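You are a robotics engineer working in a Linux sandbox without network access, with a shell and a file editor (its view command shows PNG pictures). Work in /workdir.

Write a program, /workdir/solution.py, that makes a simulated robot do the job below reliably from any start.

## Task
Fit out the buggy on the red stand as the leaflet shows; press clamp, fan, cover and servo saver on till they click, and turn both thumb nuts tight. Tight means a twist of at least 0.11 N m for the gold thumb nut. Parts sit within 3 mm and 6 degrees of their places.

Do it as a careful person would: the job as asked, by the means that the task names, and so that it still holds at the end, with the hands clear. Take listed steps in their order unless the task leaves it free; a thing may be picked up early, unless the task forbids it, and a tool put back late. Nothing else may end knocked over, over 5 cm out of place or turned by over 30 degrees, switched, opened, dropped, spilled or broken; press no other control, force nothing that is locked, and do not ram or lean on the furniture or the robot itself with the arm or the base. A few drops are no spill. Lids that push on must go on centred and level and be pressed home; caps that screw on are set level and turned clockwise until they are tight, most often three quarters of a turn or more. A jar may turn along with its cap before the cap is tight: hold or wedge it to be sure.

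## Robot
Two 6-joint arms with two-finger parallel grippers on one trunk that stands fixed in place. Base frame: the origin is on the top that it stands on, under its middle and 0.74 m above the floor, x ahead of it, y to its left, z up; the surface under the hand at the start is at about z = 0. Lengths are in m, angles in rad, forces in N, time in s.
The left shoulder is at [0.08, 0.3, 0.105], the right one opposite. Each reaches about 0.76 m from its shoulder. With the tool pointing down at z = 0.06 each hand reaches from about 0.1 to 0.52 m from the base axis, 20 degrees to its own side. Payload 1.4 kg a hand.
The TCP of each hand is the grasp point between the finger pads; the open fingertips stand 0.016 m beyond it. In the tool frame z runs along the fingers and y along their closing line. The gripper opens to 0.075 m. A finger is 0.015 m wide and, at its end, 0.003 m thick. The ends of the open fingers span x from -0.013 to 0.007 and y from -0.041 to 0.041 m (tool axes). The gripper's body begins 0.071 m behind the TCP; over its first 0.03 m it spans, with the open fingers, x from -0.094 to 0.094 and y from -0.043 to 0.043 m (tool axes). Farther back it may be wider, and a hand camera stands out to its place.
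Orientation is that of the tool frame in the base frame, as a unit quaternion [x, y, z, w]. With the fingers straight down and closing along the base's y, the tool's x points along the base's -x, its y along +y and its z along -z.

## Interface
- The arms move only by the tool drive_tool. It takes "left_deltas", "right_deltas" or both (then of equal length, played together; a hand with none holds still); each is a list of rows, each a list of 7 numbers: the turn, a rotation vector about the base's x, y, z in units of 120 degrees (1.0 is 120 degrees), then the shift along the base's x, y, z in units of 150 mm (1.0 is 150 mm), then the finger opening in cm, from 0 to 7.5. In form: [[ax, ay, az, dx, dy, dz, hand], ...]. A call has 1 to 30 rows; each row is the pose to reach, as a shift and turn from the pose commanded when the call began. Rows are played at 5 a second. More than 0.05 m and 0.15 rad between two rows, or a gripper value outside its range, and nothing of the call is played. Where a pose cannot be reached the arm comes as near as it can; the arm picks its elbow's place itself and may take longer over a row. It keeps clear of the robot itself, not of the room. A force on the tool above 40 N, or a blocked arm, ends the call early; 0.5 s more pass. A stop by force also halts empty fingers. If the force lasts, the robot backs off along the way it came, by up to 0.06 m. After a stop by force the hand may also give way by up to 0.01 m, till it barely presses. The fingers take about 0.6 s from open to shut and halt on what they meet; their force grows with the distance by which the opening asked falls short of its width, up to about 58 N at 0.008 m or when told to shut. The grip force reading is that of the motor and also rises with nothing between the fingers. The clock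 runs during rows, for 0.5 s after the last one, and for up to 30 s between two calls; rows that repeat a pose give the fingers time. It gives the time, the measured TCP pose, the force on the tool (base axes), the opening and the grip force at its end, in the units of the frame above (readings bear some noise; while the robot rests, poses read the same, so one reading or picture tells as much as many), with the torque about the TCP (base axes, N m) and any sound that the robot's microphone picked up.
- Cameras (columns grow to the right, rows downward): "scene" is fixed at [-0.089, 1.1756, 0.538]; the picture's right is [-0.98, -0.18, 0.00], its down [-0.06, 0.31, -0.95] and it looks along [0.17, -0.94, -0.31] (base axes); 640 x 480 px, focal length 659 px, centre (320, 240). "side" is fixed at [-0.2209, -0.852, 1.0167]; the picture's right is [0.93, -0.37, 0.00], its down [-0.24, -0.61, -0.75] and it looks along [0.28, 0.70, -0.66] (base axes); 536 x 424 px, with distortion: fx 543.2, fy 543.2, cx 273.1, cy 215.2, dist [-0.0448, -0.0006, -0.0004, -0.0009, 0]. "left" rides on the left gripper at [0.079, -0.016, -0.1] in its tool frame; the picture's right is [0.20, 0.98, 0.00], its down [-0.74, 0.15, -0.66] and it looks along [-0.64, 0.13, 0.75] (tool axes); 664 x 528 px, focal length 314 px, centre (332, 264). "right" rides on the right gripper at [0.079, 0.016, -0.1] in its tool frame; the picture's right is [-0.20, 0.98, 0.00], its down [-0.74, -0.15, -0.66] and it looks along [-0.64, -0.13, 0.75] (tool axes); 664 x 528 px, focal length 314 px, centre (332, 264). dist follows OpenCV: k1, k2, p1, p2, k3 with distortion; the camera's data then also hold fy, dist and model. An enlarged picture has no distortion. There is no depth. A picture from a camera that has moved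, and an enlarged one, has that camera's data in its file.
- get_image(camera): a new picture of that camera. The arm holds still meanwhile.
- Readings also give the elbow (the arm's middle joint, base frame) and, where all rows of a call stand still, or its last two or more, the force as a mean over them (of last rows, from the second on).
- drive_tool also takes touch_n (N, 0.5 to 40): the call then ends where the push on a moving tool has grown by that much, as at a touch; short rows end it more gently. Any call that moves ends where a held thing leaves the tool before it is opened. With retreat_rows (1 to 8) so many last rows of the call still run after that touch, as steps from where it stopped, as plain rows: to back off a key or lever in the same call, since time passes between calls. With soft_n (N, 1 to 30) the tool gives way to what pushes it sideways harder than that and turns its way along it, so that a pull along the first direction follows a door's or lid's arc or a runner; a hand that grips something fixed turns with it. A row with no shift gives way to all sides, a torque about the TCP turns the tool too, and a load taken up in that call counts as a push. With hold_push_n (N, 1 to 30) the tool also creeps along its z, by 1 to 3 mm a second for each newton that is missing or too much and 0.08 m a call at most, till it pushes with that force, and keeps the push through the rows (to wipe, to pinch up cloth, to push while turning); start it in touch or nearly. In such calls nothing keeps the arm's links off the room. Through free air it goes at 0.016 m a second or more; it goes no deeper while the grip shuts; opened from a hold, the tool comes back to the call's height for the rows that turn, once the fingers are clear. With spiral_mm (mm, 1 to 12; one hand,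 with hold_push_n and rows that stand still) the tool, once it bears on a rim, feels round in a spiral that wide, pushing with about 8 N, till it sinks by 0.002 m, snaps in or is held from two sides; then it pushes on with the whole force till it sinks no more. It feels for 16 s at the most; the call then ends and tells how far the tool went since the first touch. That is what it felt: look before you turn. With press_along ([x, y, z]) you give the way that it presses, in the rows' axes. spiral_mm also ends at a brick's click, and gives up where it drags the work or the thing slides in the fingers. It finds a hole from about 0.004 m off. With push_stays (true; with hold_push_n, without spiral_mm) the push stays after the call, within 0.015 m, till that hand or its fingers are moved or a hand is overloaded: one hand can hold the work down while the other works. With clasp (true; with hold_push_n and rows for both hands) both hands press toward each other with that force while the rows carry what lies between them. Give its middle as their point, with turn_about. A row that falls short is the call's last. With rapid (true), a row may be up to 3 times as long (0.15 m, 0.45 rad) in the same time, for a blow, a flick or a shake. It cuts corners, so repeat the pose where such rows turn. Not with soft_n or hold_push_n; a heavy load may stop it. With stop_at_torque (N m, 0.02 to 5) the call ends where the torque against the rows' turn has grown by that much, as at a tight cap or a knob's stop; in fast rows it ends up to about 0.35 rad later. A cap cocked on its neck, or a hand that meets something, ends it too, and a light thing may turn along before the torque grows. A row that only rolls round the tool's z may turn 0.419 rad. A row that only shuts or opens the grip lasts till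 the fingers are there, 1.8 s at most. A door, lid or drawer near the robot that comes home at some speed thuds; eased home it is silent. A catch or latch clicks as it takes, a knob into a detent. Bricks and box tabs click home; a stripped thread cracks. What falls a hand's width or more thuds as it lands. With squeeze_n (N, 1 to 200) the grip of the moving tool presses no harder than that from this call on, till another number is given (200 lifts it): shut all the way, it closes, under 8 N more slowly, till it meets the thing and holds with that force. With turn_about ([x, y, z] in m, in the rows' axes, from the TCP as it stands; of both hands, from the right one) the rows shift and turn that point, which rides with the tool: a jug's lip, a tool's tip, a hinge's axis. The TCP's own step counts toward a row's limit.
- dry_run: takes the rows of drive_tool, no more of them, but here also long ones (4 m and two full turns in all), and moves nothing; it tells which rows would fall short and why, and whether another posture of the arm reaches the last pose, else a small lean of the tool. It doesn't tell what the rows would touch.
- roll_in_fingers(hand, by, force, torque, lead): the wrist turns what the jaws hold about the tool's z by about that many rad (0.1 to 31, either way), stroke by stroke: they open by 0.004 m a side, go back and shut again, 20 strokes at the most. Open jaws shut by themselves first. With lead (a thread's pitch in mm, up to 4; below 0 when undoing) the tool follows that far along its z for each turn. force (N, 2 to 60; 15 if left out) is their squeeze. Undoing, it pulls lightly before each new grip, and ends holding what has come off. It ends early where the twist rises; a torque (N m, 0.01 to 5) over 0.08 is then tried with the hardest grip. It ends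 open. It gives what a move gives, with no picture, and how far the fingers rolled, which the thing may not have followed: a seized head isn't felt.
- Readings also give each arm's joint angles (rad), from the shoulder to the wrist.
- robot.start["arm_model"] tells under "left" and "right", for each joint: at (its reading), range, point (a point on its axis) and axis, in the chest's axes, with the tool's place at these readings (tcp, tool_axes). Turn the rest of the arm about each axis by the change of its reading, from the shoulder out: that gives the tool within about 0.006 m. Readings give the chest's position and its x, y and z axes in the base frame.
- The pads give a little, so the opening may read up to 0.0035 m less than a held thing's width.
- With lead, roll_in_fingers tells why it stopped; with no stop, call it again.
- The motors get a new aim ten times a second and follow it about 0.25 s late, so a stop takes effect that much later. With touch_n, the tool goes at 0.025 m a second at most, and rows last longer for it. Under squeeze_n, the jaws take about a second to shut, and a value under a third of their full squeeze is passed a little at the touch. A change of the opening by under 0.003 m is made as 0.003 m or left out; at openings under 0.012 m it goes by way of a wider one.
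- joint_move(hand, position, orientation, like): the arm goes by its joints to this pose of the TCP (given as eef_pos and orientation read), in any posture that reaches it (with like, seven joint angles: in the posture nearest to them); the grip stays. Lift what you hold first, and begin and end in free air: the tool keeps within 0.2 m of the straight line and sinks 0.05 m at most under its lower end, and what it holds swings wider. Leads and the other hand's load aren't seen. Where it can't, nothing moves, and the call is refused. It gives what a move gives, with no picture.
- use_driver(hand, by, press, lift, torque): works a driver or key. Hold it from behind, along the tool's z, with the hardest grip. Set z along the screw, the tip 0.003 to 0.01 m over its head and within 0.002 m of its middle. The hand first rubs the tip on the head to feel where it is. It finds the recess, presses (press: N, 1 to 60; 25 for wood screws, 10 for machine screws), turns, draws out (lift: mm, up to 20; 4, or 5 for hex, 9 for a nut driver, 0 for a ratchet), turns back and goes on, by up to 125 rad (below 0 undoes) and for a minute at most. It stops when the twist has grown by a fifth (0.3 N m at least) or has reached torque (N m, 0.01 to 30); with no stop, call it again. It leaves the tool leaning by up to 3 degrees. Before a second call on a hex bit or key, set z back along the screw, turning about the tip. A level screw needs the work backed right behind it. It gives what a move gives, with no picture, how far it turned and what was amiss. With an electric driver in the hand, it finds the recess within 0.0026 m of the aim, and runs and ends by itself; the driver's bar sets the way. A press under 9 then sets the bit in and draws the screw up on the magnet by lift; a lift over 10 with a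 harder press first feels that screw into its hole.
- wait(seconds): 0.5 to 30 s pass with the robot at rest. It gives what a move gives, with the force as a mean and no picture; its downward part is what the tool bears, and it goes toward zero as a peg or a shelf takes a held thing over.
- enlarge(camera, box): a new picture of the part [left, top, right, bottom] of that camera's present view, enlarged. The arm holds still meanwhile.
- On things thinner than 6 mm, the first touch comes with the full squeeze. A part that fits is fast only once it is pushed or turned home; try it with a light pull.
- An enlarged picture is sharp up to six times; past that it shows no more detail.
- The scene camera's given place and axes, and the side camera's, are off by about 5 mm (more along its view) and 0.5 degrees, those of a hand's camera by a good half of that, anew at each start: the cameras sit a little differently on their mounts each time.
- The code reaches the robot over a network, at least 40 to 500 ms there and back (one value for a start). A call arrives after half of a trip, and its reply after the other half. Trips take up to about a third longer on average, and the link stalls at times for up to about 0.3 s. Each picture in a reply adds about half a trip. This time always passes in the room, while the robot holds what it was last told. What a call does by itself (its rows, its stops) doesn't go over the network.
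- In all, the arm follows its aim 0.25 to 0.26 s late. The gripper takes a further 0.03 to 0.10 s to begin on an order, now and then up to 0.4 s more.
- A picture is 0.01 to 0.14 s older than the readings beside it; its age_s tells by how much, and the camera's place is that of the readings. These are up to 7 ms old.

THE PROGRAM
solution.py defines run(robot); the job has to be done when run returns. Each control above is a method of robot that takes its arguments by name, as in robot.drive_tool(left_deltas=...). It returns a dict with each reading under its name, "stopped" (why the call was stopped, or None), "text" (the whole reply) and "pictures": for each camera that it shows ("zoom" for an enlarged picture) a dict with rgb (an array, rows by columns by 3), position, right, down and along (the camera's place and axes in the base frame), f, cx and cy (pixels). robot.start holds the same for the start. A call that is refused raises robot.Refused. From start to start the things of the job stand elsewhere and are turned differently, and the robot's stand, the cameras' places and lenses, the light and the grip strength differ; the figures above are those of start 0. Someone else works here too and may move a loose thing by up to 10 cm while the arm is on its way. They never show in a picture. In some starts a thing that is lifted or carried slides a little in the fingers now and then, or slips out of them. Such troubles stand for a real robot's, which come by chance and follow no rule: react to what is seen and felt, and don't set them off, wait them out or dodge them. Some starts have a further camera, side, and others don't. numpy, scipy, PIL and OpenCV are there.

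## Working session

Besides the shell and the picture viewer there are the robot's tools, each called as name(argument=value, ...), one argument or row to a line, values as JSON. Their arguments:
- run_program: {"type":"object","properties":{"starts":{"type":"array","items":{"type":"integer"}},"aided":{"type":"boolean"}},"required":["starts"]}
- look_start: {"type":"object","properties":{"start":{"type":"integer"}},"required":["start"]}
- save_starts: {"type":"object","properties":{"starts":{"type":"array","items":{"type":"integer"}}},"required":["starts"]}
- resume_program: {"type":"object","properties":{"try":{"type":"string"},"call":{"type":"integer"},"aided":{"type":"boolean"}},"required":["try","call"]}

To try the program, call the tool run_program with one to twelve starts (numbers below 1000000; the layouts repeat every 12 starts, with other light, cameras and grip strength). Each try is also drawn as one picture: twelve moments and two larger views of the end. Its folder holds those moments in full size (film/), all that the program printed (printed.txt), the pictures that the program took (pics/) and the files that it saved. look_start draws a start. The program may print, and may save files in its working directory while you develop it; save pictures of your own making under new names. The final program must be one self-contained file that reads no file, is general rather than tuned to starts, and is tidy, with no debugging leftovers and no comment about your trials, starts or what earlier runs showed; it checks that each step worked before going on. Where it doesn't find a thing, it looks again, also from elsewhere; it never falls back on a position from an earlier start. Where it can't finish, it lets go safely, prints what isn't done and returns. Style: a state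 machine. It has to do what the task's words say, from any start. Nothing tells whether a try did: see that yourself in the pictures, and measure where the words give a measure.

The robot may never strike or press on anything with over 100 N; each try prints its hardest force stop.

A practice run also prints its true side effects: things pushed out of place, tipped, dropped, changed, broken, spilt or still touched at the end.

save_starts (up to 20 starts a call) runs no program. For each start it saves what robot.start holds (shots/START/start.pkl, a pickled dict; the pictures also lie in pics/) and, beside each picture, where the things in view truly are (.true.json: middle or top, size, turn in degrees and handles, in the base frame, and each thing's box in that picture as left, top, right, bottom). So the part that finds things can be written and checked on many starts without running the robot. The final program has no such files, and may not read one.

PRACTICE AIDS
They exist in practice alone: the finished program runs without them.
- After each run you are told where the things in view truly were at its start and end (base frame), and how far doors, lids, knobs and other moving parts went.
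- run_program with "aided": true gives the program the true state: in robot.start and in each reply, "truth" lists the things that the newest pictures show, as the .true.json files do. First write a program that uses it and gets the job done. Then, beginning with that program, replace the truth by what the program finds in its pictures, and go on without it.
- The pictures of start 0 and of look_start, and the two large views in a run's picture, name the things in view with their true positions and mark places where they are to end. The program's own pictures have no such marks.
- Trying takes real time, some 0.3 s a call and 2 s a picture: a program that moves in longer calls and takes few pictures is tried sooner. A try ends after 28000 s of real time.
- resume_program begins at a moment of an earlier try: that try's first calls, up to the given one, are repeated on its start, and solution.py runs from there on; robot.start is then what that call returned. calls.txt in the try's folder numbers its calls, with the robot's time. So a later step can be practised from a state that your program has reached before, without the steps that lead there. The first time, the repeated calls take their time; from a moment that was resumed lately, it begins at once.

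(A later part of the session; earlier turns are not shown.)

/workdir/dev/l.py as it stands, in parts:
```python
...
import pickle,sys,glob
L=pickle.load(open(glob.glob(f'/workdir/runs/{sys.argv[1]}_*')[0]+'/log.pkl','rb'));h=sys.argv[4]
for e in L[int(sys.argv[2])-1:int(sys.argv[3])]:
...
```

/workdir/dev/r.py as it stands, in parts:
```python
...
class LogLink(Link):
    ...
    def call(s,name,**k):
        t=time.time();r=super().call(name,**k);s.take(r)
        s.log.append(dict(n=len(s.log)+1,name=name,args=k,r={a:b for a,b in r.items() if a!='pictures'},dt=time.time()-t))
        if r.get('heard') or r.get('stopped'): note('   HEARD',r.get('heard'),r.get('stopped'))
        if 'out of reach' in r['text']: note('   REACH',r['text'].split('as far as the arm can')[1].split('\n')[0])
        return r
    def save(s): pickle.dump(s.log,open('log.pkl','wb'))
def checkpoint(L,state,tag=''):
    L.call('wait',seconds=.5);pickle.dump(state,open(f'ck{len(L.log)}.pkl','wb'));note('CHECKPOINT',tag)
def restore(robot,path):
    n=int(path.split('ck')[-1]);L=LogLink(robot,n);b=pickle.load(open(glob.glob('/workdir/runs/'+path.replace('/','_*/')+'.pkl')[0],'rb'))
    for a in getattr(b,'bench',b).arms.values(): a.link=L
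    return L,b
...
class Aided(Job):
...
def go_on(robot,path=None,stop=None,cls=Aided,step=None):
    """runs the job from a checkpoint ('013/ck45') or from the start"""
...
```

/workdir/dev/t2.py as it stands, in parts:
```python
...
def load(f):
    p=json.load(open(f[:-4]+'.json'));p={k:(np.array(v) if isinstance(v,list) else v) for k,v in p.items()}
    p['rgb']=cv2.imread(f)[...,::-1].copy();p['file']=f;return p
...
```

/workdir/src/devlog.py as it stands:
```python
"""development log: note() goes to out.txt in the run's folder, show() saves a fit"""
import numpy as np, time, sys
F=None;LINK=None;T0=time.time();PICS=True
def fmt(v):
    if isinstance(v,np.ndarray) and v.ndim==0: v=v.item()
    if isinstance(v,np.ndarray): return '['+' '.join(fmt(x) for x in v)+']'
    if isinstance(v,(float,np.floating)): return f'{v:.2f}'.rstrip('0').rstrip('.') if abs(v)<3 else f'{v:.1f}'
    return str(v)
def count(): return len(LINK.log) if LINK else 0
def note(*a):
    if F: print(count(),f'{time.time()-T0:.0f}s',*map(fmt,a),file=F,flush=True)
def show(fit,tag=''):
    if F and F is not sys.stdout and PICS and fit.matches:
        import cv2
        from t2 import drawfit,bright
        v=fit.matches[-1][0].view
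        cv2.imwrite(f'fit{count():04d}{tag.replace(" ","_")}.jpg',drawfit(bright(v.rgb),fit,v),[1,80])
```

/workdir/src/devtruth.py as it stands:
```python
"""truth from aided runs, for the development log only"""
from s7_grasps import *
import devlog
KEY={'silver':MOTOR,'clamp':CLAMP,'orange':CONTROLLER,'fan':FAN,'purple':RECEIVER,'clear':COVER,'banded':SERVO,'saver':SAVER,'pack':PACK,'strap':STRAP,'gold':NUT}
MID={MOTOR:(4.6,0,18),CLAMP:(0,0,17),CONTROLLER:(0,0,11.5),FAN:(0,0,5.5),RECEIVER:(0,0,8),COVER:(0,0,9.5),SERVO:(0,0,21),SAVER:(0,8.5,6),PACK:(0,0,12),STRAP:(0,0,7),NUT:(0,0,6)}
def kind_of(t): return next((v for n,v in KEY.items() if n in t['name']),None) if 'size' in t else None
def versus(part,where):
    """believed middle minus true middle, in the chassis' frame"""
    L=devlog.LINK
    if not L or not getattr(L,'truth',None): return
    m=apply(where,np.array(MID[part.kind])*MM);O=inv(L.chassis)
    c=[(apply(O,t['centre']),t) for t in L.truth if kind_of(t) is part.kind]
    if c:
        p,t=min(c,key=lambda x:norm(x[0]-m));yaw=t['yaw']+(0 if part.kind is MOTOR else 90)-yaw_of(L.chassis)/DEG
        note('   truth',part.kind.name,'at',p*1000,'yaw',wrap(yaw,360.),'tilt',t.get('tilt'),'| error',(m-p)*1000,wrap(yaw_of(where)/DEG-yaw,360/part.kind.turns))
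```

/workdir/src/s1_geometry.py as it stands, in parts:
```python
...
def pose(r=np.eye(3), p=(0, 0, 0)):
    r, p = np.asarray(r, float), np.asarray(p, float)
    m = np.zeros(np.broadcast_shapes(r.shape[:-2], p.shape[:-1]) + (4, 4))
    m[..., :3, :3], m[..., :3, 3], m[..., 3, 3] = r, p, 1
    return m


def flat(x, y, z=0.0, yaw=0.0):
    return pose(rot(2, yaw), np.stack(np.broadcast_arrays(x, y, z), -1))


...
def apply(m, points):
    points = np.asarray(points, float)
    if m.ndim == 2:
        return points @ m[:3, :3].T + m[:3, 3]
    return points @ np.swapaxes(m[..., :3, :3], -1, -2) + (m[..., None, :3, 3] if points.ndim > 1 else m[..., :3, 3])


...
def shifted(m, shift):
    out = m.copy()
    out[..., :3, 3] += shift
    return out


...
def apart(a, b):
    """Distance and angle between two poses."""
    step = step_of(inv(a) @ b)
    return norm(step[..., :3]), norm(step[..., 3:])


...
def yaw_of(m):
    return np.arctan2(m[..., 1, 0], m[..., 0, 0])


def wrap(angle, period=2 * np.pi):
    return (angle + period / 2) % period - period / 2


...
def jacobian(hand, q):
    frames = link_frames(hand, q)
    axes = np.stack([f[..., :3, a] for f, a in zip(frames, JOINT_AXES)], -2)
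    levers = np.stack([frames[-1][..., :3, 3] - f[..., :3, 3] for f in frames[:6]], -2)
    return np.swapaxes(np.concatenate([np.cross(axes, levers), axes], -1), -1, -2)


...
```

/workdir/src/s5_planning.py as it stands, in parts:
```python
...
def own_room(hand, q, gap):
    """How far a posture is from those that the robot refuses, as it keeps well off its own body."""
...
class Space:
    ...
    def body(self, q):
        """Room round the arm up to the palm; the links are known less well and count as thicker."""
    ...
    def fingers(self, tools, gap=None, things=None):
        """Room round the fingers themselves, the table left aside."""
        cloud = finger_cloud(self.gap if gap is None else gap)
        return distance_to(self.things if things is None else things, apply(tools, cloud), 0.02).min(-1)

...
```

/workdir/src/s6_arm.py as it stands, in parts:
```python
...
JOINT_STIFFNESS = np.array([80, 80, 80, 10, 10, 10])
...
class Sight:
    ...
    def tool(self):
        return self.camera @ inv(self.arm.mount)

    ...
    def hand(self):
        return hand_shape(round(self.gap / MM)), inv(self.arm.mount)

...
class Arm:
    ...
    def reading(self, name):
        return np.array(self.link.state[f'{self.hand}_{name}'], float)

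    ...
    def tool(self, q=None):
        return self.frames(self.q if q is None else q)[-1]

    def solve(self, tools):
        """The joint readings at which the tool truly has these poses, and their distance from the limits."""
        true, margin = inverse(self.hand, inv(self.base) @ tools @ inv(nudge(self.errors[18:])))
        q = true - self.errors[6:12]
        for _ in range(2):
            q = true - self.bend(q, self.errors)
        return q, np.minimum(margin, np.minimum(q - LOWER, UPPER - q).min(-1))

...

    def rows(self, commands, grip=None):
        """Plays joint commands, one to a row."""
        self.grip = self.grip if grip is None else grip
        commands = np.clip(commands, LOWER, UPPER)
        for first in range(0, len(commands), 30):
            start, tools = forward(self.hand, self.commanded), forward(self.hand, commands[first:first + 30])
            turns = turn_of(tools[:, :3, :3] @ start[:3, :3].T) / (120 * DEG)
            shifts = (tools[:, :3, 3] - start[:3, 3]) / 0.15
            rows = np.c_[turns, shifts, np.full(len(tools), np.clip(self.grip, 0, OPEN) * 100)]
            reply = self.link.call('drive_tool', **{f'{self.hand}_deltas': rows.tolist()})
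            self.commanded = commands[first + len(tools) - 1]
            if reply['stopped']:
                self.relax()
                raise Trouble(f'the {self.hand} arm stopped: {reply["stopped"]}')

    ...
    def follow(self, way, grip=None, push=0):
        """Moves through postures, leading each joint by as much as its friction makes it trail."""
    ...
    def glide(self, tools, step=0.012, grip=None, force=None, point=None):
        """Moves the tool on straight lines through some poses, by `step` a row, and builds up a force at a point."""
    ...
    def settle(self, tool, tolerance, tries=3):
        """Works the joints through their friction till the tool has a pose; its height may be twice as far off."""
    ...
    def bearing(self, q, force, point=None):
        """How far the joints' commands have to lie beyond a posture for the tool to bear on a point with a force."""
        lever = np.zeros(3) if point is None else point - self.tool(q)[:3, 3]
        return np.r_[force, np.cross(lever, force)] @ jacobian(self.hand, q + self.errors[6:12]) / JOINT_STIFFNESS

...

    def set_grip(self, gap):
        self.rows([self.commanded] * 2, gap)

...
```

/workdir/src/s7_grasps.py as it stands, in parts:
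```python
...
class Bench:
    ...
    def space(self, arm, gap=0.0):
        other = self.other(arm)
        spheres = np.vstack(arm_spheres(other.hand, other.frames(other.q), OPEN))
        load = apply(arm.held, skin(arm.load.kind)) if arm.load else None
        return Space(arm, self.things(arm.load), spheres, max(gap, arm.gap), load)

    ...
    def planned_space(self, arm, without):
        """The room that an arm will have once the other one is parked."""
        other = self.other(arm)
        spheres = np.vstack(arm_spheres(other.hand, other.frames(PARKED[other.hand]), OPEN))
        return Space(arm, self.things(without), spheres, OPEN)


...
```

```bash
cd /workdir; python - <<'E'
import re
s=open('src/s6_arm.py').read()
s=s.replace('''    def rows(self, commands, grip=None):
        """Plays joint commands, one to a row."""''','''    def rows(self, commands, grip=None, **options):
        """Plays joint commands, one to a row."""''')
s=s.replace("reply = self.link.call('drive_tool', **{f'{self.hand}_deltas': rows.tolist()})","reply = self.link.call('drive_tool', **{f'{self.hand}_deltas': rows.tolist()}, **options)")
s=s.replace('''    def set_grip(self, gap):
        self.rows([self.commanded] * 2, gap)''','''    def set_grip(self, gap, squeeze=200):
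        self.rows([self.commanded] * 2, gap, squeeze_n=squeeze)''')
open('src/s6_arm.py','w').write(s)
E
cat > solution.py <<'E'
import sys; sys.path.insert(0,'/workdir/dev')
from r import *
def arc(space, axis):
    tools = axis @ flat(0, 0, 0, -np.arange(96) * 7.5 * DEG) @ pose(DOWN, -DOWN @ TIP)
    q, margin = space.arm.solve(tools)
    free = (margin > 0.05) & (space.body(q) > 0.005) & (space.fingers(tools, 0.032) > 0.003)
    runs, count = ndimage.label(free)
    return tools[runs == 1 + np.argmax(np.bincount(runs)[1:])]
def run(robot):
    j=go_on(robot,'024/ck297',lambda j,n:True)
    a=j.hand.arm;L=a.link;b=j.bench
    def tr():
        t=min([t for t in L.truth if 'gold' in t['name']],key=lambda t:abs(t['centre'][0]-.234)+abs(t['centre'][1]+.035))
        return f"{t['centre']} yaw {t['yaw']} tilt {t.get('tilt')} {t.get('foot_top_z')}"
    def st(tag): note(tag,tr(),'tip',apply(a.tool(),TIP)*1000,'yaw',yaw_of(a.tool())/DEG,'F',a.reading('force'),'T',a.reading('wrist_torque')*1000,'defl',(a.commanded-a.q)*JOINT_STIFFNESS*1000,'grip',a.gap*1000,a.reading('gripper_force'))
    try:
        st('start');w=j.hand.where;note(w[:3,3]*1000)
        sp=b.space(a);sp.gap=.032
        A=arc(sp,flat(w[0,3],w[1,3],.077));note(len(A),yaw_of(A[[0,-1]])/DEG)
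        a.load=None;a.set_grip(.032)
        h=.077
        for k in range(9):
            B=shifted(A,Z*(h-.077))
            i=apart(B,a.tool())[1].argmin()
            a.follow(a.solve(B[i::-1])[0]);a.settle(B[0],.001,2);st('back')
            a.set_grip(0,10);st('shut')
            for c in np.array_split(B[1:],3):
                a.follow(a.solve(c)[0],push=a.bearing(a.q,-Z*1.5));st(f'turn {k}')
            a.glide([a.tool()]);a.set_grip(.032)
            h=max(.0745,h-.0007)
        checkpoint(L,(j.__dict__,A),'wound')
    except Exception: traceback.print_exc(file=devlog.F)
    L.save()
E
```

```text
(no output)
```

resume_program(
  try="024_start11",
  call=297,
  aided=true,
)

```text
start 11: the program ran to its end; ended at 655 s after 79 calls; force stops 0; side effects: none; picture: runs/025_start11/film.png
truly, at the start (base frame, m): silver buggy motor middle [0.269, -0.157, 0.018], turned -8.0 degrees; orange speed controller middle [0.31, -0.077, 0.012], turned 32.0 degrees; purple receiver middle [0.428, 0.025, 0.008], turned 163.0 degrees; red banded servo middle [0.185, 0.246, 0.021], turned -100.0 degrees; long stick pack middle [0.117, -0.137, 0.012], turned -33.0 degrees; blue battery strap middle [0.368, -0.269, 0.007], turned 89.0 degrees; red finned motor clamp middle [0.448, -0.23, 0.013], turned 95.0 degrees; black cooling fan middle [0.272, 0.206, 0.006], turned -175.0 degrees; clear receiver cover middle [0.162, 0.324, 0.01], turned -164.0 degrees; white servo saver middle [0.37, -0.011, 0.006], turned 55.0 degrees; gold thumb nut middle [0.378, 0.317, 0.006], turned -20.0 degrees; gold thumb nut middle [0.384, -0.087, 0.006], turned 109.0 degrees; club address label middle [0.45, -0.358, 0.075], turned -90.0 degrees; label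 feeder middle [0.476, -0.358, 0.038], turned -90.0 degrees; front right buggy wheel middle [0.357, 0.175, 0.062], turned to -0.0 degrees (shut 0.0, open 360.0); boxed shocks middle [0.292, -0.32, 0.011], turned -90.0 degrees
truly, at the end (base frame, m): purple receiver middle [0.428, 0.025, 0.008], turned 163.0 degrees; red banded servo middle [0.302, 0.121, 0.064], turned -90.0 degrees; long stick pack middle [0.236, 0.045, 0.055], turned -90.0 degrees; blue battery strap middle [0.233, 0.046, 0.074], turned -90.0 degrees; red finned motor clamp middle [0.448, -0.23, 0.013], turned 95.0 degrees; black cooling fan middle [0.272, 0.206, 0.006], turned -175.0 degrees; clear receiver cover middle [0.162, 0.324, 0.01], turned -164.0 degrees; white servo saver middle [0.292, 0.129, 0.086], turned -89.0 degrees; gold thumb nut middle [0.234, -0.035, 0.079], turned -14.0 degrees; gold thumb nut middle [0.384, -0.087, 0.006], turned 109.0 degrees; rear left buggy wheel middle [0.183, -0.085, 0.062], turned to 0.0 degrees (shut 0.0, open 360.0); buggy chassis middle [0.27, 0.054, 0.076], turned -90.0 degrees; rear right buggy wheel middle [0.357, -0.085, 0.062], turned to 0.0 degrees (shut 0.0, open 360.0); front left buggy wheel middle [0.183, 0.175, 0.062], turned to 0.0 degrees (shut 0.0, open 360.0); front right buggy wheel middle [0.357, 0.175, 0.062], turned to 0.0 degrees (shut 0.0, open 360.0); boxed motor middle [0.195, -0.32, 0.02], turned -90.0 degrees
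truly, parts that move: front right buggy wheel turns from 0 (shut) to 360 (open) degrees: -0 at the start, -0 to -0 on the way, 0 at the end; rear left buggy wheel turns from 0 (shut) to 360 (open) degrees: 0 at the start, 0 to 0 on the way, 0 at the end; front left buggy wheel turns from 0 (shut) to 360 (open) degrees: 0 at the start, 0 to 0 on the way, 0 at the end; rear right buggy wheel turns from 0 (shut) to 360 (open) degrees: 0 at the start, 0 to 0 on the way, 0 at the end; brown spares carton left bottom flap turns from 90 (shut) to 0 (open) degrees: 0 at the start, 0 to 0 on the way, 0 at the end; brown spares carton left wall turns from 90 (shut) to 0 (open) degrees: 2 at the start, 2 to 2 on the way, 2 at the end; brown spares carton front bottom flap turns from 90 (shut) to 0 (open) degrees: 0 at the start, 0 to 0 on the way, 0 at the end
```

```bash
cd /workdir; cut -c1-260 runs/025_start11/out.txt
```

```text
298 1s CHECKPOINT release 10
298 1s start [0.234, -0.035, 0.081] yaw -76.0 tilt 0 [0.075, 0.087] tip [-38.1 -81.2 77.1] yaw 14.6 F [0.9 -2 6.0] T [140.0 120.0 30.0] defl [-309.7 673.6 1876.1 -79.5 22.6 -50.1] grip 18.7 49.8
298 1s [-38.2 -81.5 74.6]
298 5s 11 [-127.5 157.5]
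302 11s back [0.235, -0.035, 0.081] yaw -73.0 tilt 0 [0.075, 0.087] tip [-48.1 -86.0 81.4] yaw -128.0 F [-0.7 -0.1 -0.8] T [80.0 -30.0 0] defl [1742.1 -656.4 -253.8 -177.4 -553.5 -120.6] grip 31.8 0
303 12s shut [0.235, -0.035, 0.081] yaw -74.0 tilt 0 [0.075, 0.087] tip [-35.0 -80.5 79.4] yaw -126.5 F [-0.6 -1.6 -0.6] T [40.0 20.0 0] defl [589.4 -587.8 -349.4 -105.5 -82.8 9.8] grip 19.0 12.4
304 13s turn 0 [0.235, -0.035, 0.081] yaw -104.0 tilt 0 [0.075, 0.087] tip [-35.2 -79.9 78.8] yaw -156.5 F [-0.3 -1.4 0.6] T [10.0 20.0 80.0] defl [86.6 1962.6 -295.3 34.5 -188.0 66.1] grip 19.0 13.0
305 14s turn 0 [0.235, -0.035, 0.08] yaw -127.0 tilt 0 [0.074, 0.086] tip [-35.2 -79.8 78.3] yaw -178.5 F [-2.8 2.9 0.6] T [-30.0 0 50.0] defl [-168.9 1838.2 -402.4 -4.7 -268.7 111.3] grip 19.0 12.5
306 15s turn 0 [0.235, -0.035, 0.08] yaw -149.0 tilt 0 [0.074, 0.086] tip [-36.3 -80.1 78.3] yaw 159.0 F [-2.9 2.8 0.8] T [-40.0 80.0 90.0] defl [106.6 1815.0 -386.9 -35.6 -354.0 144.4] grip 19.0 12.6
311 17s back [0.235, -0.035, 0.08] yaw -149.0 tilt 0 [0.074, 0.086] tip [-32.8 -79.1 75.3] yaw -126.7 F [0 -0.1 -0.9] T [-30.0 -40.0 20.0] defl [165.7 -1138.5 -669.6 42.9 70.6 42.5] grip 32.0 0
312 18s shut [0.235, -0.035, 0.08] yaw -149.0 tilt 0 [0.074, 0.086] tip [-34.2 -77.8 76.0] yaw -126.8 F [1.1 -0.5 0.1] T [-20.0 0 -40.0] defl [207.0 -1039.4 -585.9 -45.5 57.0 42.5] grip 19.2 10.8
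313 19s turn 1 [0.235, -0.035, 0.08] yaw -173.0 tilt 0 [0.074, 0.086] tip [-33.4 -79.1 75.0] yaw -156.6 F [-0.9 3.0 0] T [30.0 10.0 0] defl [40.8 1639.1 -804.5 118.6 31.9 94.3] grip 19.0 9.7
314 20s turn 1 [0.235, -0.035, 0.08] yaw 165.0 tilt 0 [0.074, 0.086] tip [-33.4 -80.3 74.9] yaw -178.7 F [-1.1 1 -0.4] T [50.0 10.0 50.0] defl [-296.4 1506.2 -815.7 113.3 -70.1 126.8] grip 19.0 9.4
315 21s turn 1 [0.235, -0.035, 0.08] yaw 143.0 tilt 0 [0.074, 0.086] tip [-33.5 -81.6 74.7] yaw 159.0 F [-1 2.1 -1] T [40.0 0 20.0] defl [-198.0 1529.8 -885.0 139.4 -59.9 169.9] grip 19.0 9.5
320 23s back [0.235, -0.035, 0.08] yaw 143.0 tilt 0 [0.074, 0.086] tip [-34.3 -80.2 74.4] yaw -127.0 F [-0.2 1.7 -1.4] T [10.0 -30.0 30.0] defl [-285.2 -1317.8 253.1 65.1 23.9 29.2] grip 32.0 0
321 24s shut [0.235, -0.035, 0.08] yaw 143.0 tilt 0 [0.074, 0.086] tip [-35.6 -79.3 74.4] yaw -127.1 F [0.9 0.5 0] T [-80.0 30.0 10.0] defl [-125.2 -1301.6 266.6 5.4 33.7 29.2] grip 19.2 11.4
322 25s turn 2 [0.235, -0.035, 0.08] yaw 114.0 tilt 0 [0.074, 0.086] tip [-35.3 -79.1 74.0] yaw -156.7 F [-0.9 3.5 0.1] T [-70.0 -80.0 30.0] defl [-319.9 1482.2 -1038.2 123.0 11.2 106.2] grip 19.2 11.7
323 26s turn 2 [0.235, -0.035, 0.08] yaw 92.0 tilt 0 [0.074, 0.086] tip [-34.9 -80.4 73.9] yaw -179.1 F [-0.7 0.8 0.5] T [50.0 10.0 20.0] defl [-464.7 1313.6 -895.4 116.5 -26.5 119.6] grip 19.2 11.5
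324 26s turn 2 [0.235, -0.035, 0.08] yaw 70.0 tilt 0 [0.074, 0.086] tip [-35.4 -81.3 74.0] yaw 158.1 F [-1.2 2.2 -0.4] T [-110.0 -20.0 50.0] defl [-331.0 1140.5 -638.0 87.8 -32.8 83.4] grip 19.2 11.4
329 29s back [0.235, -0.035, 0.08] yaw 70.0 tilt 0 [0.074, 0.086] tip [-37.0 -80.5 74.7] yaw -127.3 F [1.2 -1.3 -0.1] T [10.0 10.0 20.0] defl [-181.5 946.6 -124.9 95.5 32.2 41.0] grip 32.3 0.1
330 30s shut [0.235, -0.035, 0.08] yaw 69.0 tilt 0 [0.074, 0.086] tip [-36.8 -80.3 74.5] yaw -127.3 F [0.2 0.5 -0.4] T [-70.0 0 10.0] defl [-248.0 894.9 -140.6 97.9 27.5 20.9] grip 19.0 8.5
331 31s turn 3 [0.235, -0.035, 0.08] yaw 40.0 tilt 0 [0.074, 0.086] tip [-36.9 -80.4 74.2] yaw -157.0 F [-0.8 0.9 -0.1] T [20.0 20.0 20.0] defl [-117.9 1620.0 -766.0 136.2 18.0 102.3] grip 19.0 8.7
332 32s turn 3 [0.235, -0.035, 0.08] yaw 17.0 tilt 0 [0.074, 0.086] tip [-36.9 -80.5 74.1] yaw -179.3 F [-0.6 1.7 1.2] T [10.0 -10.0 10.0] defl [-371.6 1528.7 -803.4 104.0 -33.1 104.1] grip 19.0 8.5
333 33s turn 3 [0.235, -0.035, 0.08] yaw -5.0 tilt 0 [0.074, 0.086] tip [-36.5 -81.1 74.3] yaw 158.1 F [0.9 0.5 2.5] T [-30.0 -10.0 70.0] defl [-440.9 1678.4 -983.9 126.3 -41.5 86.9] grip 19.0 8.3
338 35s back [0.235, -0.035, 0.08] yaw -5.0 tilt 0 [0.074, 0.086] tip [-37.2 -82.1 74.8] yaw -127.3 F [1.1 -2.5 0.9] T [10.0 -20.0 -40.0] defl [-157.8 -1424.1 827.7 -65.1 19.1 -41.7] grip 32.0 0.1
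339 36s shut [0.234, -0.035, 0.08] yaw -6.0 tilt 0 [0.074, 0.086] tip [-37.5 -81.5 74.5] yaw -127.1 F [0.5 0.4 0.3] T [10.0 20.0 0] defl [-170.1 -897.9 8.8 5.4 20.2 -11.5] grip 19.2 10.3
340 37s turn 4 [0.234, -0.035, 0.08] yaw -35.0 tilt 0 [0.074, 0.086] tip [-37.2 -80.7 74.3] yaw -156.8 F [0.1 -0.4 2.5] T [40.0 0 40.0] defl [-202.2 1609.3 -553.8 132.2 2.57 129.8] grip 19.2 11.2
341 37s turn 4 [0.234, -0.035, 0.08] yaw -57.0 tilt 0 [0.074, 0.086] tip [-37.9 -80.4 74.0] yaw -179.5 F [-1.5 1.8 0] T [40.0 -30.0 40.0] defl [-377.6 1647.6 -880.4 114.5 -53.8 74.5] grip 19.2 10.3
342 38s turn 4 [0.234, -0.035, 0.08] yaw -79.0 tilt 0 [0.074, 0.086] tip [-37.8 -80.6 74.0] yaw 158.3 F [-0.2 0 1.6] T [-30.0 20.0 40.0] defl [-294.7 1224.1 -263.4 22.7 -10.9 136.7] grip 19.2 10.5
346 41s back [0.234, -0.035, 0.08] yaw -79.0 tilt 0 [0.074, 0.086] tip [-37.8 -81.7 74.2] yaw -127.5 F [2.2 -2 -0.6] T [0 -40.0 -20.0] defl [-212.1 -1322.6 -530.3 99.1 6.5 5.6] grip 32.3 0
347 41s shut [0.234, -0.035, 0.08] yaw -79.0 tilt 0 [0.074, 0.086] tip [-37.8 -81.5 75.0] yaw -127.4 F [-0.2 0.2 -0.7] T [-20.0 0 -10.0] defl [-172.1 -1251.8 -346.1 62.7 24.2 26.0] grip 19.0 9.7
348 42s turn 5 [0.234, -0.035, 0.08] yaw -109.0 tilt 0 [0.074, 0.086] tip [-37.9 -80.8 74.5] yaw -157.0 F [1.2 -0.5 -0.1] T [10.0 0 40.0] defl [-148.9 1545.5 -568.0 126.6 -20.7 105.9] grip 19.0 9.5
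349 43s turn 5 [0.234, -0.035, 0.08] yaw -132.0 tilt 0 [0.074, 0.086] tip [-38.6 -80.4 74.1] yaw -179.2 F [-0.5 2.2 0] T [60.0 -30.0 30.0] defl [-395.0 1929.5 -1392.2 157.9 -84.6 120.3] grip 19.0 8.9
350 44s turn 5 [0.234, -0.035, 0.08] yaw -155.0 tilt 0 [0.074, 0.086] tip [-38.0 -80.0 74.0] yaw 158.1 F [-0.4 2.3 0.5] T [-30.0 70.0 70.0] defl [-242.3 1767.3 -1171.4 108.9 -124.5 113.9] grip 19.0 8.9
353 47s back [0.234, -0.035, 0.08] yaw -155.0 tilt 0 [0.074, 0.086] tip [-37.8 -81.7 74.4] yaw -127.4 F [2.3 -3.4 1.2] T [0 30.0 -10.0] defl [-21.5 -1371.3 534.2 -37.3 44.0 -44.1] grip 32.0 0
354 47s shut [0.234, -0.035, 0.08] yaw -155.0 tilt 0 [0.074, 0.086] tip [-37.6 -81.8 74.2] yaw -127.2 F [0.5 -0.6 -0.5] T [0 10.0 -10.0] defl [-92.7 -1128.6 103.6 18.9 28.1 -14.3] grip 19.2 10.9
355 48s turn 6 [0.234, -0.035, 0.08] yaw 176.0 tilt 0 [0.074, 0.086] tip [-38.4 -80.6 73.4] yaw -156.8 F [-0.4 2.3 -0.7] T [-40.0 -30.0 20.0] defl [-27.3 1469.5 -777.8 134.0 -4.1 147.3] grip 19.2 11.5
356 49s turn 6 [0.234, -0.035, 0.079] yaw 154.0 tilt 0 [0.073, 0.085] tip [-38.2 -80.3 73.4] yaw -179.5 F [-0.6 -0.3 0.7] T [10.0 -20.0 20.0] defl [-183.1 1371.5 -740.6 88.5 -11.7 101.3] grip 19.2 11.3
357 50s turn 6 [0.234, -0.035, 0.079] yaw 132.0 tilt 0 [0.073, 0.085] tip [-38.5 -79.8 73.5] yaw 158.1 F [-1.7 3.3 0] T [-50.0 -60.0 20.0] defl [-411.5 1133.0 -513.4 15.8 -63.7 83.0] grip 19.2 11.1
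362 53s back [0.234, -0.035, 0.079] yaw 132.0 tilt 0 [0.073, 0.085] tip [-36.1 -80.5 73.5] yaw -126.9 F [-1.4 0.7 -0.3] T [10.0 0 30.0] defl [164.5 639.7 -959.7 -27.3 95.1 72.0] grip 32.3 0.1
363 53s shut [0.234, -0.035, 0.079] yaw 132.0 tilt 0 [0.073, 0.085] tip [-36.3 -80.9 73.6] yaw -127.1 F [-1.2 1.4 -0.1] T [-10.0 0 10.0] defl [139.3 645.0 -978.0 -10.0 66.6 41.6] grip 19.0 7.9
364 54s turn 7 [0.234, -0.035, 0.079] yaw 102.0 tilt 0 [0.073, 0.085] tip [-38.4 -80.7 73.7] yaw -157.2 F [-0.1 0.6 1.1] T [-20.0 30.0 80.0] defl [-195.6 1004.6 -336.6 51.3 18.8 100.5] grip 19.0 8.5
365 55s turn 7 [0.234, -0.035, 0.079] yaw 79.0 tilt 0 [0.073, 0.085] tip [-38.5 -80.5 73.3] yaw -179.5 F [-1.2 3.5 -0.5] T [20.0 -70.0 50.0] defl [-406.8 1208.4 -878.6 64.0 -20.3 94.0] grip 19.0 8.0
366 56s turn 7 [0.234, -0.035, 0.079] yaw 57.0 tilt 0 [0.073, 0.085] tip [-38.0 -80.1 73.2] yaw 158.0 F [-0.5 3.3 -0.5] T [10.0 -30.0 40.0] defl [-202.4 765.7 -242.3 -32.5 -12.3 126.9] grip 19.0 8.3
369 58s back [0.234, -0.035, 0.079] yaw 57.0 tilt 0 [0.073, 0.085] tip [-37.7 -81.5 75.7] yaw -127.5 F [2.4 -2.9 1.3] T [20.0 -10.0 -40.0] defl [-218.9 -1343.1 630.6 -96.1 80.7 -60.1] grip 32.0 0
370 59s shut [0.234, -0.035, 0.079] yaw 57.0 tilt 0 [0.073, 0.085] tip [-37.8 -81.5 75.4] yaw -127.3 F [1.3 -0.4 -0.5] T [30.0 0 -30.0] defl [-191.6 -1372.2 585.5 -99.1 79.7 -10.7] grip 19.2 11.0
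371 59s turn 8 [0.234, -0.035, 0.079] yaw 29.0 tilt 0 [0.073, 0.085] tip [-37.9 -80.7 74.9] yaw -157.1 F [0.1 0.7 0.2] T [20.0 20.0 20.0] defl [-91.7 1508.3 -586.9 84.2 73.7 131.2] grip 19.2 11.1
372 60s turn 8 [0.234, -0.035, 0.079] yaw 7.0 tilt 0 [0.073, 0.085] tip [-37.9 -80.7 74.7] yaw -179.6 F [-1.7 2.3 -0.6] T [0 80.0 50.0] defl [-475.7 1323.4 -563.6 49.7 -14.7 74.3] grip 19.2 10.4
373 61s turn 8 [0.234, -0.035, 0.079] yaw -14.0 tilt 0 [0.073, 0.085] tip [-37.9 -80.7 74.6] yaw 158.0 F [-0.1 0.5 -0.3] T [60.0 -10.0 70.0] defl [-481.5 1430.7 -783.5 46.1 -85.3 88.4] grip 19.2 9.7
376 62s CHECKPOINT wound
```

```bash
cd /workdir; cat > dev/ck.py <<'E'
"""offline loading of a checkpoint: ck('025/ck376') -> job-like object with a still link"""
from r import *
class Still:
    def __init__(s,state): s.state=state;s.clicks=0
def ck(path):
    f=glob.glob('/workdir/runs/'+path.replace('/','_*/')+'.pkl')[0];D=pickle.load(open(f,'rb'));n=int(path.split('ck')[-1])
    log=pickle.load(open(os.path.dirname(f)+'/log.pkl','rb'));job=Aided.__new__(Aided)
    if isinstance(D,Bench): job.bench=D
    else: job.__dict__.update(D[0] if isinstance(D[0],dict) else D[0].__dict__)
    for a in job.bench.arms.values(): a.link=Still(log[n-1]['r'])
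    return job
E
cat > /tmp/a.py <<'E'
import sys;sys.path.insert(0,'/workdir/dev')
from ck import *
j=ck('025/ck376');b=j.bench
for a in b.arms.values():
  for y in (-.08,.08):
    sp=b.planned_space(a,j.part);sp.gap=.032
    yaws=-np.arange(24)*15*DEG
    tools=flat(-.036,y,.076,yaws)@pose(DOWN,-DOWN@TIP);q,m=a.solve(tools)
    print(a.hand,y);np.set_printoptions(precision=0,linewidth=200,formatter={'float':lambda v:f'{v:5.0f}'})
    print(yaw_of(tools)/DEG);print(m*100);print(sp.body(q)*1000);print(own_room(a.hand,q,.032)*1000);print(sp.fingers(tools,.032)*1000)
E
python /tmp/a.py
```

```text
left -0.08
[  180   165   150   135   120   105    90    75    60    45    30    15     0   -15   -30   -45   -60   -75   -90  -105  -120  -135  -150  -165]
[   22    20    18    17    17    17    18    20    21    23    25    27    11   -17   -45   -75  -104   -86   -57   -28    -0    27    26    24]
[   50    50    49    49    49    49    50    49    50    49    50    50    50    51    54    57    60    63    64    60    56    54    52    51]
[   50    50    50    50    50    50    50    50    50    50    50    50    50    50    50    50    50    50    50    50    50    50    50    50]
[    6     6     3     0     3     7     6     3     0     4     6     6     6     6     6     7     7     8     9     8     7     7     6     6]
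left 0.08
[  180   165   150   135   120   105    90    75    60    45    30    15     0   -15   -30   -45   -60   -75   -90  -105  -120  -135  -150  -165]
[   35    35    35    35    35    35    35    35    35    35    34    12   -17   -47   -78  -111   -79   -48   -18    10    34    34    35    35]
[   52    53    54    57    60    67    67    67    63    60    56    54    52    52    51    50    49    49    50    49    49    49    49    49]
[   50    50    50    50    50    50    50    50    50    50    50    50    50    50    50    50    50    50    50    50    50    50    50    50]
[    4     4     5     6     6     7     8     7     6     6     5     4     4     4     5     6     4     7     8     7     6     5     5     4]
right -0.08
[  180   165   150   135   120   105    90    75    60    45    30    15     0   -15   -30   -45   -60   -75   -90  -105  -120  -135  -150  -165]
[   22    23    24    25    20    -8   -36   -66   -95   -92   -62   -33    -4    23    25    24    23    22    21    21    20    20    21    21]
[   50    50    49    49    49    49    50    49    50    49    50    50    50    51    54    57    60    63    64    60    56    54    52    51]
[   50    50    50    50    50    50    50    50    50    50    50    50    50    50    50    50    50    50    50    50    50    50    50    50]
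[    6     6     3     0     3     7     6     3     0     4     6     6     6     6     6     7     7     8     9     8     7     7     6     6]
right 0.08
[  180   165   150   135   120   105    90    75    60    45    30    15     0   -15   -30   -45   -60   -75   -90  -105  -120  -135  -150  -165]
[  -33   -16    -8    -3    -5   -33   -61   -90   -99   -70   -42   -14    -2    -7   -14   -26   -32   -32   -36   -40   -41   -38   -31   -32]
[   52    53    54    57    60    68    68    68    63    60    56    54    52    52    51    50    46    44    41    35    40    41    44    46]
[   50    50    50    50    50    50    50    50    50    50    50    50    50    50    50    50    50    50    44    34    40    50    50    50]
[    4     4     5     6     6     7     8     7     6     6     5     4     4     4     5     6     4     7     8     7     6     5     5     4]
```

```bash
cd /workdir; cat > solution.py <<'E'
import sys; sys.path.insert(0,'/workdir/dev')
from r import *
def arc(space, axis, lean):
    r = DOWN @ rot(1, lean)
    tools = axis @ flat(0, 0, 0, -np.arange(96) * 7.5 * DEG) @ pose(r, -r @ TIP)
    q, margin = space.arm.solve(tools)
    free = (margin > 0.05) & (space.body(q) > 0.005) & (space.fingers(tools, 0.03) > 0.002)
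    runs, count = ndimage.label(free)
    return tools[runs == 1 + np.argmax(np.bincount(runs)[1:])]
def run(robot):
    L=LogLink(robot,376);D=pickle.load(open('/workdir/runs/025_start11/ck376.pkl','rb'))[0];b=D['bench']
    for a in b.arms.values(): a.link=L
    a=b.arms['left']
    def tr():
        t=min([t for t in L.truth if 'gold' in t['name']],key=lambda t:abs(t['centre'][0]-.234)+abs(t['centre'][1]+.035))
        return f"{t['centre']} yaw {t['yaw']} tilt {t.get('tilt')}"
    def st(tag): note(tag,tr(),'tip',apply(a.tool(),TIP)*1000,'yaw',yaw_of(a.tool())/DEG,'F',a.reading('force'),'T',a.reading('wrist_torque')*1000,'defl',(a.commanded-a.q)[3:]*JOINT_STIFFNESS[3:]*1000,'grip',a.gap*1000,a.reading('gripper_force'))
    try:
        sp=b.planned_space(a,D['part']);sp.gap=.03
        A=arc(sp,flat(-.0365,-.0805,.0755),-14*DEG);note(len(A),yaw_of(A[[0,-1]])/DEG,apply(A[0],-TCP_OFFSET)*1000)
        for k in range(9):
            i=np.argmin(np.abs(wrap(yaw_of(A)-yaw_of(a.tool()))))
            a.glide([A[i]]);a.follow(a.solve(A[i::-1])[0]);a.settle(A[0],.001,2);st('back')
            a.set_grip(0,10)
            for c in np.array_split(A[1:],2):
                a.follow(a.solve(c)[0]);st(f'turn {k}')
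            a.set_grip(.03)
        checkpoint(L,(D,A),'wound')
    except Exception: traceback.print_exc(file=devlog.F)
    L.save()
E
cat > /tmp/a.py <<'E'
import sys;sys.path.insert(0,'/workdir/dev');sys.path.insert(0,'/workdir')
from ck import *
from solution import arc
j=ck('025/ck376');b=j.bench
for a in b.arms.values():
  for y in (-.08,.08):
    sp=b.planned_space(a,j.part);sp.gap=.03
    for lean in (-20,-14,-8,14):
      try: A=arc(sp,flat(-.036,y,.0755),lean*DEG);print(a.hand,y,lean,len(A),apply(A[0],-TCP_OFFSET)*1000)
      except ValueError: pass
E
python /tmp/a.py
```

```text
left -0.08 -20 30 [-50.5197 -94.5197 262.0259]
left -0.08 -14 30 [-36.6535 -80.6535 263.1504]
left -0.08 -8 31 [-24.6188 -65.1677 262.2191]
left -0.08 14 8 [  7.6403  -4.4129 241.6194]
left 0.08 -20 29 [-46.267   62.2171 262.0259]
left 0.08 -14 31 [-36.3537  79.1461 263.1504]
left 0.08 -8 31 [-28.8455  97.2725 262.2191]
left 0.08 14 28 [ 39.5871 123.6403 241.6194]
right -0.08 -20 29 [-17.0291 -87.858  262.0259]
right -0.08 -14 31 [-35.1073 -80.2392 263.1504]
right -0.08 -8 31 [-54.0586 -75.1612 262.2191]
right -0.08 14 10 [-123.2805  -80.      241.6194]
right 0.08 -20 20 [-21.4803  65.4803 262.0259]
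right 0.08 -14 17 [-35.4374  79.2668 263.1504]
right 0.08 14 3 [ 33.2443  26.867  241.6194]
```

resume_program(
  try="025_start11",
  call=376,
  aided=true,
)

```text
start 11: the program ran to its end; ended at 834 s after 65 calls; force stops 0; side effects: none; picture: runs/026_start11/film.png
truly, at the start (base frame, m): silver buggy motor middle [0.269, -0.157, 0.018], turned -8.0 degrees; orange speed controller middle [0.31, -0.077, 0.012], turned 32.0 degrees; purple receiver middle [0.428, 0.025, 0.008], turned 163.0 degrees; red banded servo middle [0.185, 0.246, 0.021], turned -100.0 degrees; long stick pack middle [0.117, -0.137, 0.012], turned -33.0 degrees; blue battery strap middle [0.368, -0.269, 0.007], turned 89.0 degrees; red finned motor clamp middle [0.448, -0.23, 0.013], turned 95.0 degrees; black cooling fan middle [0.272, 0.206, 0.006], turned -175.0 degrees; clear receiver cover middle [0.162, 0.324, 0.01], turned -164.0 degrees; white servo saver middle [0.37, -0.011, 0.006], turned 55.0 degrees; gold thumb nut middle [0.378, 0.317, 0.006], turned -20.0 degrees; gold thumb nut middle [0.384, -0.087, 0.006], turned 109.0 degrees; club address label middle [0.45, -0.358, 0.075], turned -90.0 degrees; label feeder middle [0.476, -0.358, 0.038], turned -90.0 degrees; front right buggy wheel middle [0.357, 0.175, 0.062], turned to -0.0 degrees (shut 0.0, open 360.0); boxed shocks middle [0.292, -0.32, 0.011], turned -90.0 degrees
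truly, at the end (base frame, m): silver buggy motor middle [0.269, -0.157, 0.018], turned -8.0 degrees; orange speed controller middle [0.31, -0.077, 0.012], turned 32.0 degrees; purple receiver middle [0.428, 0.025, 0.008], turned 163.0 degrees; red banded servo middle [0.302, 0.121, 0.064], turned -90.0 degrees; long stick pack middle [0.235, 0.045, 0.055], turned -90.0 degrees; blue battery strap middle [0.234, 0.046, 0.074], turned -90.0 degrees; red finned motor clamp middle [0.448, -0.23, 0.013], turned 95.0 degrees; black cooling fan middle [0.272, 0.206, 0.006], turned -175.0 degrees; clear receiver cover middle [0.162, 0.324, 0.01], turned -164.0 degrees; white servo saver middle [0.292, 0.129, 0.086], turned -89.0 degrees; gold thumb nut middle [0.234, -0.035, 0.076], turned -87.0 degrees; gold thumb nut middle [0.384, -0.087, 0.006], turned 109.0 degrees; rear left buggy wheel middle [0.183, -0.085, 0.062], turned to 0.0 degrees (shut 0.0, open 360.0); buggy chassis middle [0.27, 0.054, 0.076], turned -90.0 degrees; rear right buggy wheel middle [0.357, -0.085, 0.062], turned to 0.0 degrees (shut 0.0, open 360.0); front left buggy wheel middle [0.183, 0.175, 0.062], turned to 0.0 degrees (shut 0.0, open 360.0)
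truly, parts that move: front right buggy wheel turns from 0 (shut) to 360 (open) degrees: -0 at the start, -0 to -0 on the way, -0 at the end; rear left buggy wheel turns from 0 (shut) to 360 (open) degrees: 0 at the start, 0 to 0 on the way, 0 at the end; rear right buggy wheel turns from 0 (shut) to 360 (open) degrees: 0 at the start, 0 to 0 on the way, 0 at the end; front left buggy wheel turns from 0 (shut) to 360 (open) degrees: 0 at the start, 0 to 0 on the way, 0 at the end
```

```bash
cd /workdir; cut -c1-220 runs/026_start11/out.txt
```

```text
376 4s 30 [-135.0 7.5] [-37.2 -81.2 263.2]
378 6s back [0.234, -0.035, 0.079] yaw -14.0 tilt 0 tip [-36.5 -80.3 76.4] yaw -134.8 F [0.2 0.7 -0.7] T [0 -30.0 -60.0] defl [65.7 108.1 0.83] grip 32.3 0.1
380 9s turn 0 [0.234, -0.035, 0.079] yaw -126.0 tilt 0 tip [-35.4 -81.0 76.4] yaw 112.9 F [0 -1.7 0.1] T [-70.0 10.0 20.0] defl [56.6 84.0 90.3] grip 19.2 11.5
381 11s turn 0 [0.234, -0.035, 0.079] yaw 130.0 tilt 0 tip [-36.3 -79.9 75.9] yaw 8.0 F [0.6 0.8 0.1] T [-50.0 -20.0 60.0] defl [-21.1 -115.8 99.8] grip 19.2 12.5
385 14s back [0.234, -0.035, 0.079] yaw 130.0 tilt 0 tip [-35.7 -81.1 75.3] yaw -134.9 F [-1 1.4 0.2] T [-10.0 -10.0 -50.0] defl [181.0 76.9 -70.1] grip 30.2 0
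387 18s turn 1 [0.234, -0.035, 0.078] yaw 18.0 tilt 0 tip [-35.6 -80.8 75.7] yaw 112.8 F [-0.2 -0.6 -1.5] T [-50.0 -60.0 50.0] defl [-62.7 71.5 71.0] grip 19.2 10.2
388 20s turn 1 [0.234, -0.035, 0.078] yaw -87.0 tilt 0 tip [-37.2 -79.6 75.2] yaw 7.9 F [-2.4 3.5 -1.3] T [-60.0 20.0 50.0] defl [40.3 -115.4 97.9] grip 19.2 10.6
392 23s back [0.234, -0.035, 0.078] yaw -87.0 tilt 0 tip [-36.5 -80.1 76.7] yaw -134.9 F [-0.6 2.9 -1.7] T [-20.0 0 -10.0] defl [143.1 126.2 -31.5] grip 30.2 0.1
394 28s turn 2 [0.234, -0.035, 0.078] yaw 160.0 tilt 0 tip [-35.8 -80.2 75.9] yaw 113.1 F [0.3 -2.4 0.8] T [20.0 90.0 60.0] defl [-63.1 77.5 109.3] grip 19.0 12.9
395 31s turn 2 [0.234, -0.035, 0.078] yaw 55.0 tilt 0 tip [-36.5 -79.4 75.3] yaw 7.7 F [-3.0 3.9 0] T [-70.0 20.0 40.0] defl [100.7 -115.0 59.6] grip 19.0 13.1
399 34s back [0.234, -0.035, 0.078] yaw 55.0 tilt 0 tip [-35.9 -80.3 76.2] yaw -135.0 F [-1.6 2.9 -1] T [-20.0 -30.0 -40.0] defl [74.0 107.2 -51.2] grip 30.0 0.1
401 38s turn 3 [0.234, -0.035, 0.077] yaw -53.0 tilt 0 tip [-36.0 -80.3 76.1] yaw 113.0 F [-1.3 0.4 0.2] T [-70.0 10.0 60.0] defl [-63.3 148.1 129.3] grip 19.0 10.0
402 40s turn 3 [0.234, -0.035, 0.077] yaw -157.0 tilt 0 tip [-36.0 -78.9 75.3] yaw 8.0 F [-1.3 2.6 0] T [-30.0 0 30.0] defl [17.2 -135.9 60.1] grip 19.0 10.7
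408 44s back [0.234, -0.035, 0.077] yaw -157.0 tilt 0 tip [-35.2 -81.7 77.5] yaw -135.0 F [1.1 -1.9 0.9] T [10.0 -30.0 10.0] defl [-61.9 99.6 15.8] grip 30.0 0
410 48s turn 4 [0.234, -0.035, 0.077] yaw 98.0 tilt 0 tip [-35.9 -80.2 76.0] yaw 113.0 F [1.7 -2.2 0.8] T [0 50.0 30.0] defl [18.1 83.5 81.2] grip 19.0 9.7
411 51s turn 4 [0.234, -0.035, 0.077] yaw -6.0 tilt 0 tip [-36.7 -79.3 75.5] yaw 8.1 F [-2.7 3.0 0.3] T [-20.0 10.0 -20.0] defl [19.9 -84.8 121.4] grip 19.0 9.5
415 54s back [0.234, -0.035, 0.077] yaw -6.0 tilt 0 tip [-36.4 -80.5 77.0] yaw -134.8 F [-0.4 2 1] T [-40.0 -10.0 -30.0] defl [81.0 98.3 -39.7] grip 30.0 0
417 58s turn 5 [0.234, -0.035, 0.076] yaw -112.0 tilt 0 tip [-36.0 -79.9 77.4] yaw 112.8 F [0.8 -1.5 1.3] T [10.0 -10.0 40.0] defl [-37.4 79.5 52.3] grip 19.0 9.6
418 60s turn 5 [0.234, -0.035, 0.076] yaw 144.0 tilt 0 tip [-35.5 -79.3 76.6] yaw 8.1 F [-1.2 1.1 -0.3] T [20.0 -10.0 30.0] defl [66.8 -89.8 102.3] grip 19.0 9.6
422 63s back [0.234, -0.035, 0.076] yaw 144.0 tilt 0 tip [-36.5 -81.1 76.1] yaw -134.8 F [0.4 -0.5 0.2] T [30.0 -30.0 -40.0] defl [90.9 97.8 -18.1] grip 30.0 0.1
424 67s turn 6 [0.234, -0.035, 0.076] yaw 38.0 tilt 0 tip [-36.6 -79.8 76.5] yaw 113.0 F [0 1.2 -0.2] T [-90.0 -10.0 70.0] defl [-14.9 112.6 101.5] grip 19.0 9.7
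425 70s turn 6 [0.234, -0.035, 0.076] yaw -66.0 tilt 0 tip [-35.4 -79.2 75.7] yaw 8.1 F [-1 1.3 1.3] T [0 50.0 80.0] defl [166.9 -80.3 120.5] grip 19.0 9.5
429 73s back [0.234, -0.035, 0.076] yaw -66.0 tilt 0 tip [-36.2 -80.9 76.2] yaw -134.7 F [0.7 -0.9 -0.3] T [30.0 -50.0 -20.0] defl [113.3 101.4 -19.0] grip 30.0 0
431 76s turn 7 [0.234, -0.035, 0.076] yaw -84.0 tilt 0 tip [-36.8 -79.5 76.8] yaw 113.2 F [1.9 -4.4 0.3] T [60.0 10.0 50.0] defl [-57.2 171.5 171.8] grip 19.0 10.3
432 79s turn 7 [0.234, -0.035, 0.076] yaw -86.0 tilt 0 tip [-37.0 -79.9 76.2] yaw 8.5 F [-1.1 0.6 0] T [-60.0 30.0 70.0] defl [126.5 -115.7 211.9] grip 19.2 11.1
436 82s back [0.234, -0.035, 0.076] yaw -86.0 tilt 0 tip [-36.9 -80.2 75.8] yaw -134.8 F [-1.2 2.8 -1.2] T [-10.0 -50.0 -40.0] defl [40.5 121.8 -9.5] grip 30.2 0
438 86s turn 8 [0.234, -0.035, 0.076] yaw -87.0 tilt 0 tip [-36.0 -80.5 76.6] yaw 113.2 F [-0.4 -1.1 -0.1] T [50.0 -60.0 10.0] defl [2.18 95.6 123.3] grip 19.0 9.3
439 89s turn 8 [0.234, -0.035, 0.076] yaw -87.0 tilt 0 tip [-36.6 -79.2 75.9] yaw 8.3 F [-2 2.2 0] T [-60.0 40.0 40.0] defl [136.8 -108.1 162.4] grip 19.2 11.0
441 89s CHECKPOINT wound
```

```bash
cd /workdir; cat > solution.py <<'E'
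import sys; sys.path.insert(0,'/workdir/dev')
from r import *
def run(robot):
    L=LogLink(robot,441);D,A=pickle.load(open('/workdir/runs/026_start11/ck441.pkl','rb'));b=D['bench']
    for a in b.arms.values(): a.link=L
    a=b.arms['left']
    def tr():
        t=min([t for t in L.truth if 'gold' in t['name']],key=lambda t:abs(t['centre'][0]-.234)+abs(t['centre'][1]+.035))
        return f"{t['centre'][2]} yaw {t['yaw']}"
    def st(tag):
        w=np.linalg.solve(jacobian(a.hand,a.q+a.errors[6:12]).T,(a.commanded-a.q)*JOINT_STIFFNESS)
        T=[a.reading('wrist_torque')[2]]+[L.call('wait',seconds=.5) and a.reading('wrist_torque')[2] for _ in range(2)]
        note(tag,tr(),'yaw',yaw_of(a.tool())/DEG,'F',a.reading('force'),'T',np.array(T)*1000,'mine',w[:3],w[5]*1000,'defl',(a.commanded-a.q)[5]*10000,'grip',a.gap*1000,a.reading('gripper_force'))
    try:
        for k,F in enumerate((0,10,15,20,25,30,40,50,200)):
            i=np.argmin(np.abs(wrap(yaw_of(A)-yaw_of(a.tool()))))
            a.glide([A[i]]);a.follow(a.solve(A[i:7:-1])[0]);a.settle(A[8],.001,2)
            if F: a.set_grip(0,F)
            for c in np.array_split(A[9:18],3):
                a.follow(a.solve(c)[0]);st(f'squeeze {F}')
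            a.set_grip(.03)
    except Exception: traceback.print_exc(file=devlog.F)
    L.save()
E
```

```text
(no output)
```

resume_program(
  try="026_start11",
  call=441,
  aided=true,
)

```text
start 11: the program ran to its end; ended at 1005 s after 119 calls; force stops 0; side effects: none; picture: runs/027_start11/film.png
truly, at the start (base frame, m): silver buggy motor middle [0.269, -0.157, 0.018], turned -8.0 degrees; orange speed controller middle [0.31, -0.077, 0.012], turned 32.0 degrees; purple receiver middle [0.428, 0.025, 0.008], turned 163.0 degrees; red banded servo middle [0.185, 0.246, 0.021], turned -100.0 degrees; long stick pack middle [0.117, -0.137, 0.012], turned -33.0 degrees; blue battery strap middle [0.368, -0.269, 0.007], turned 89.0 degrees; red finned motor clamp middle [0.448, -0.23, 0.013], turned 95.0 degrees; black cooling fan middle [0.272, 0.206, 0.006], turned -175.0 degrees; clear receiver cover middle [0.162, 0.324, 0.01], turned -164.0 degrees; white servo saver middle [0.37, -0.011, 0.006], turned 55.0 degrees; gold thumb nut middle [0.378, 0.317, 0.006], turned -20.0 degrees; gold thumb nut middle [0.384, -0.087, 0.006], turned 109.0 degrees; club address label middle [0.45, -0.358, 0.075], turned -90.0 degrees; label feeder middle [0.476, -0.358, 0.038], turned -90.0 degrees; front right buggy wheel middle [0.357, 0.175, 0.062], turned to -0.0 degrees (shut 0.0, open 360.0); boxed shocks middle [0.292, -0.32, 0.011], turned -90.0 degrees
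truly, at the end (base frame, m): silver buggy motor middle [0.269, -0.157, 0.018], turned -8.0 degrees; purple receiver middle [0.428, 0.025, 0.008], turned 163.0 degrees; red banded servo middle [0.302, 0.121, 0.064], turned -90.0 degrees; long stick pack middle [0.235, 0.045, 0.055], turned -90.0 degrees; blue battery strap middle [0.234, 0.047, 0.074], turned -91.0 degrees; red finned motor clamp middle [0.448, -0.23, 0.013], turned 95.0 degrees; black cooling fan middle [0.272, 0.206, 0.006], turned -175.0 degrees; clear receiver cover middle [0.162, 0.324, 0.01], turned -164.0 degrees; white servo saver middle [0.292, 0.129, 0.086], turned -90.0 degrees; gold thumb nut middle [0.233, -0.034, 0.076], turned -122.0 degrees; gold thumb nut middle [0.384, -0.087, 0.006], turned 109.0 degrees; rear left buggy wheel middle [0.182, -0.084, 0.062], turned to 0.0 degrees (shut 0.0, open 360.0); buggy chassis middle [0.27, 0.054, 0.076], turned -90.0 degrees; rear right buggy wheel middle [0.356, -0.085, 0.062], turned to 0.0 degrees (shut 0.0, open 360.0); front left buggy wheel middle [0.183, 0.176, 0.062], turned to 0.0 degrees (shut 0.0, open 360.0); front right buggy wheel middle [0.357, 0.175, 0.062], turned to 0.0 degrees (shut 0.0, open 360.0)
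truly, parts that move: front right buggy wheel turns from 0 (shut) to 360 (open) degrees: -0 at the start, -0 to -0 on the way, 0 at the end; rear left buggy wheel turns from 0 (shut) to 360 (open) degrees: 0 at the start, 0 to 0 on the way, 0 at the end; rear right buggy wheel turns from 0 (shut) to 360 (open) degrees: 0 at the start, 0 to 0 on the way, 0 at the end; front left buggy wheel turns from 0 (shut) to 360 (open) degrees: 0 at the start, 0 to 0 on the way, 0 at the end
```

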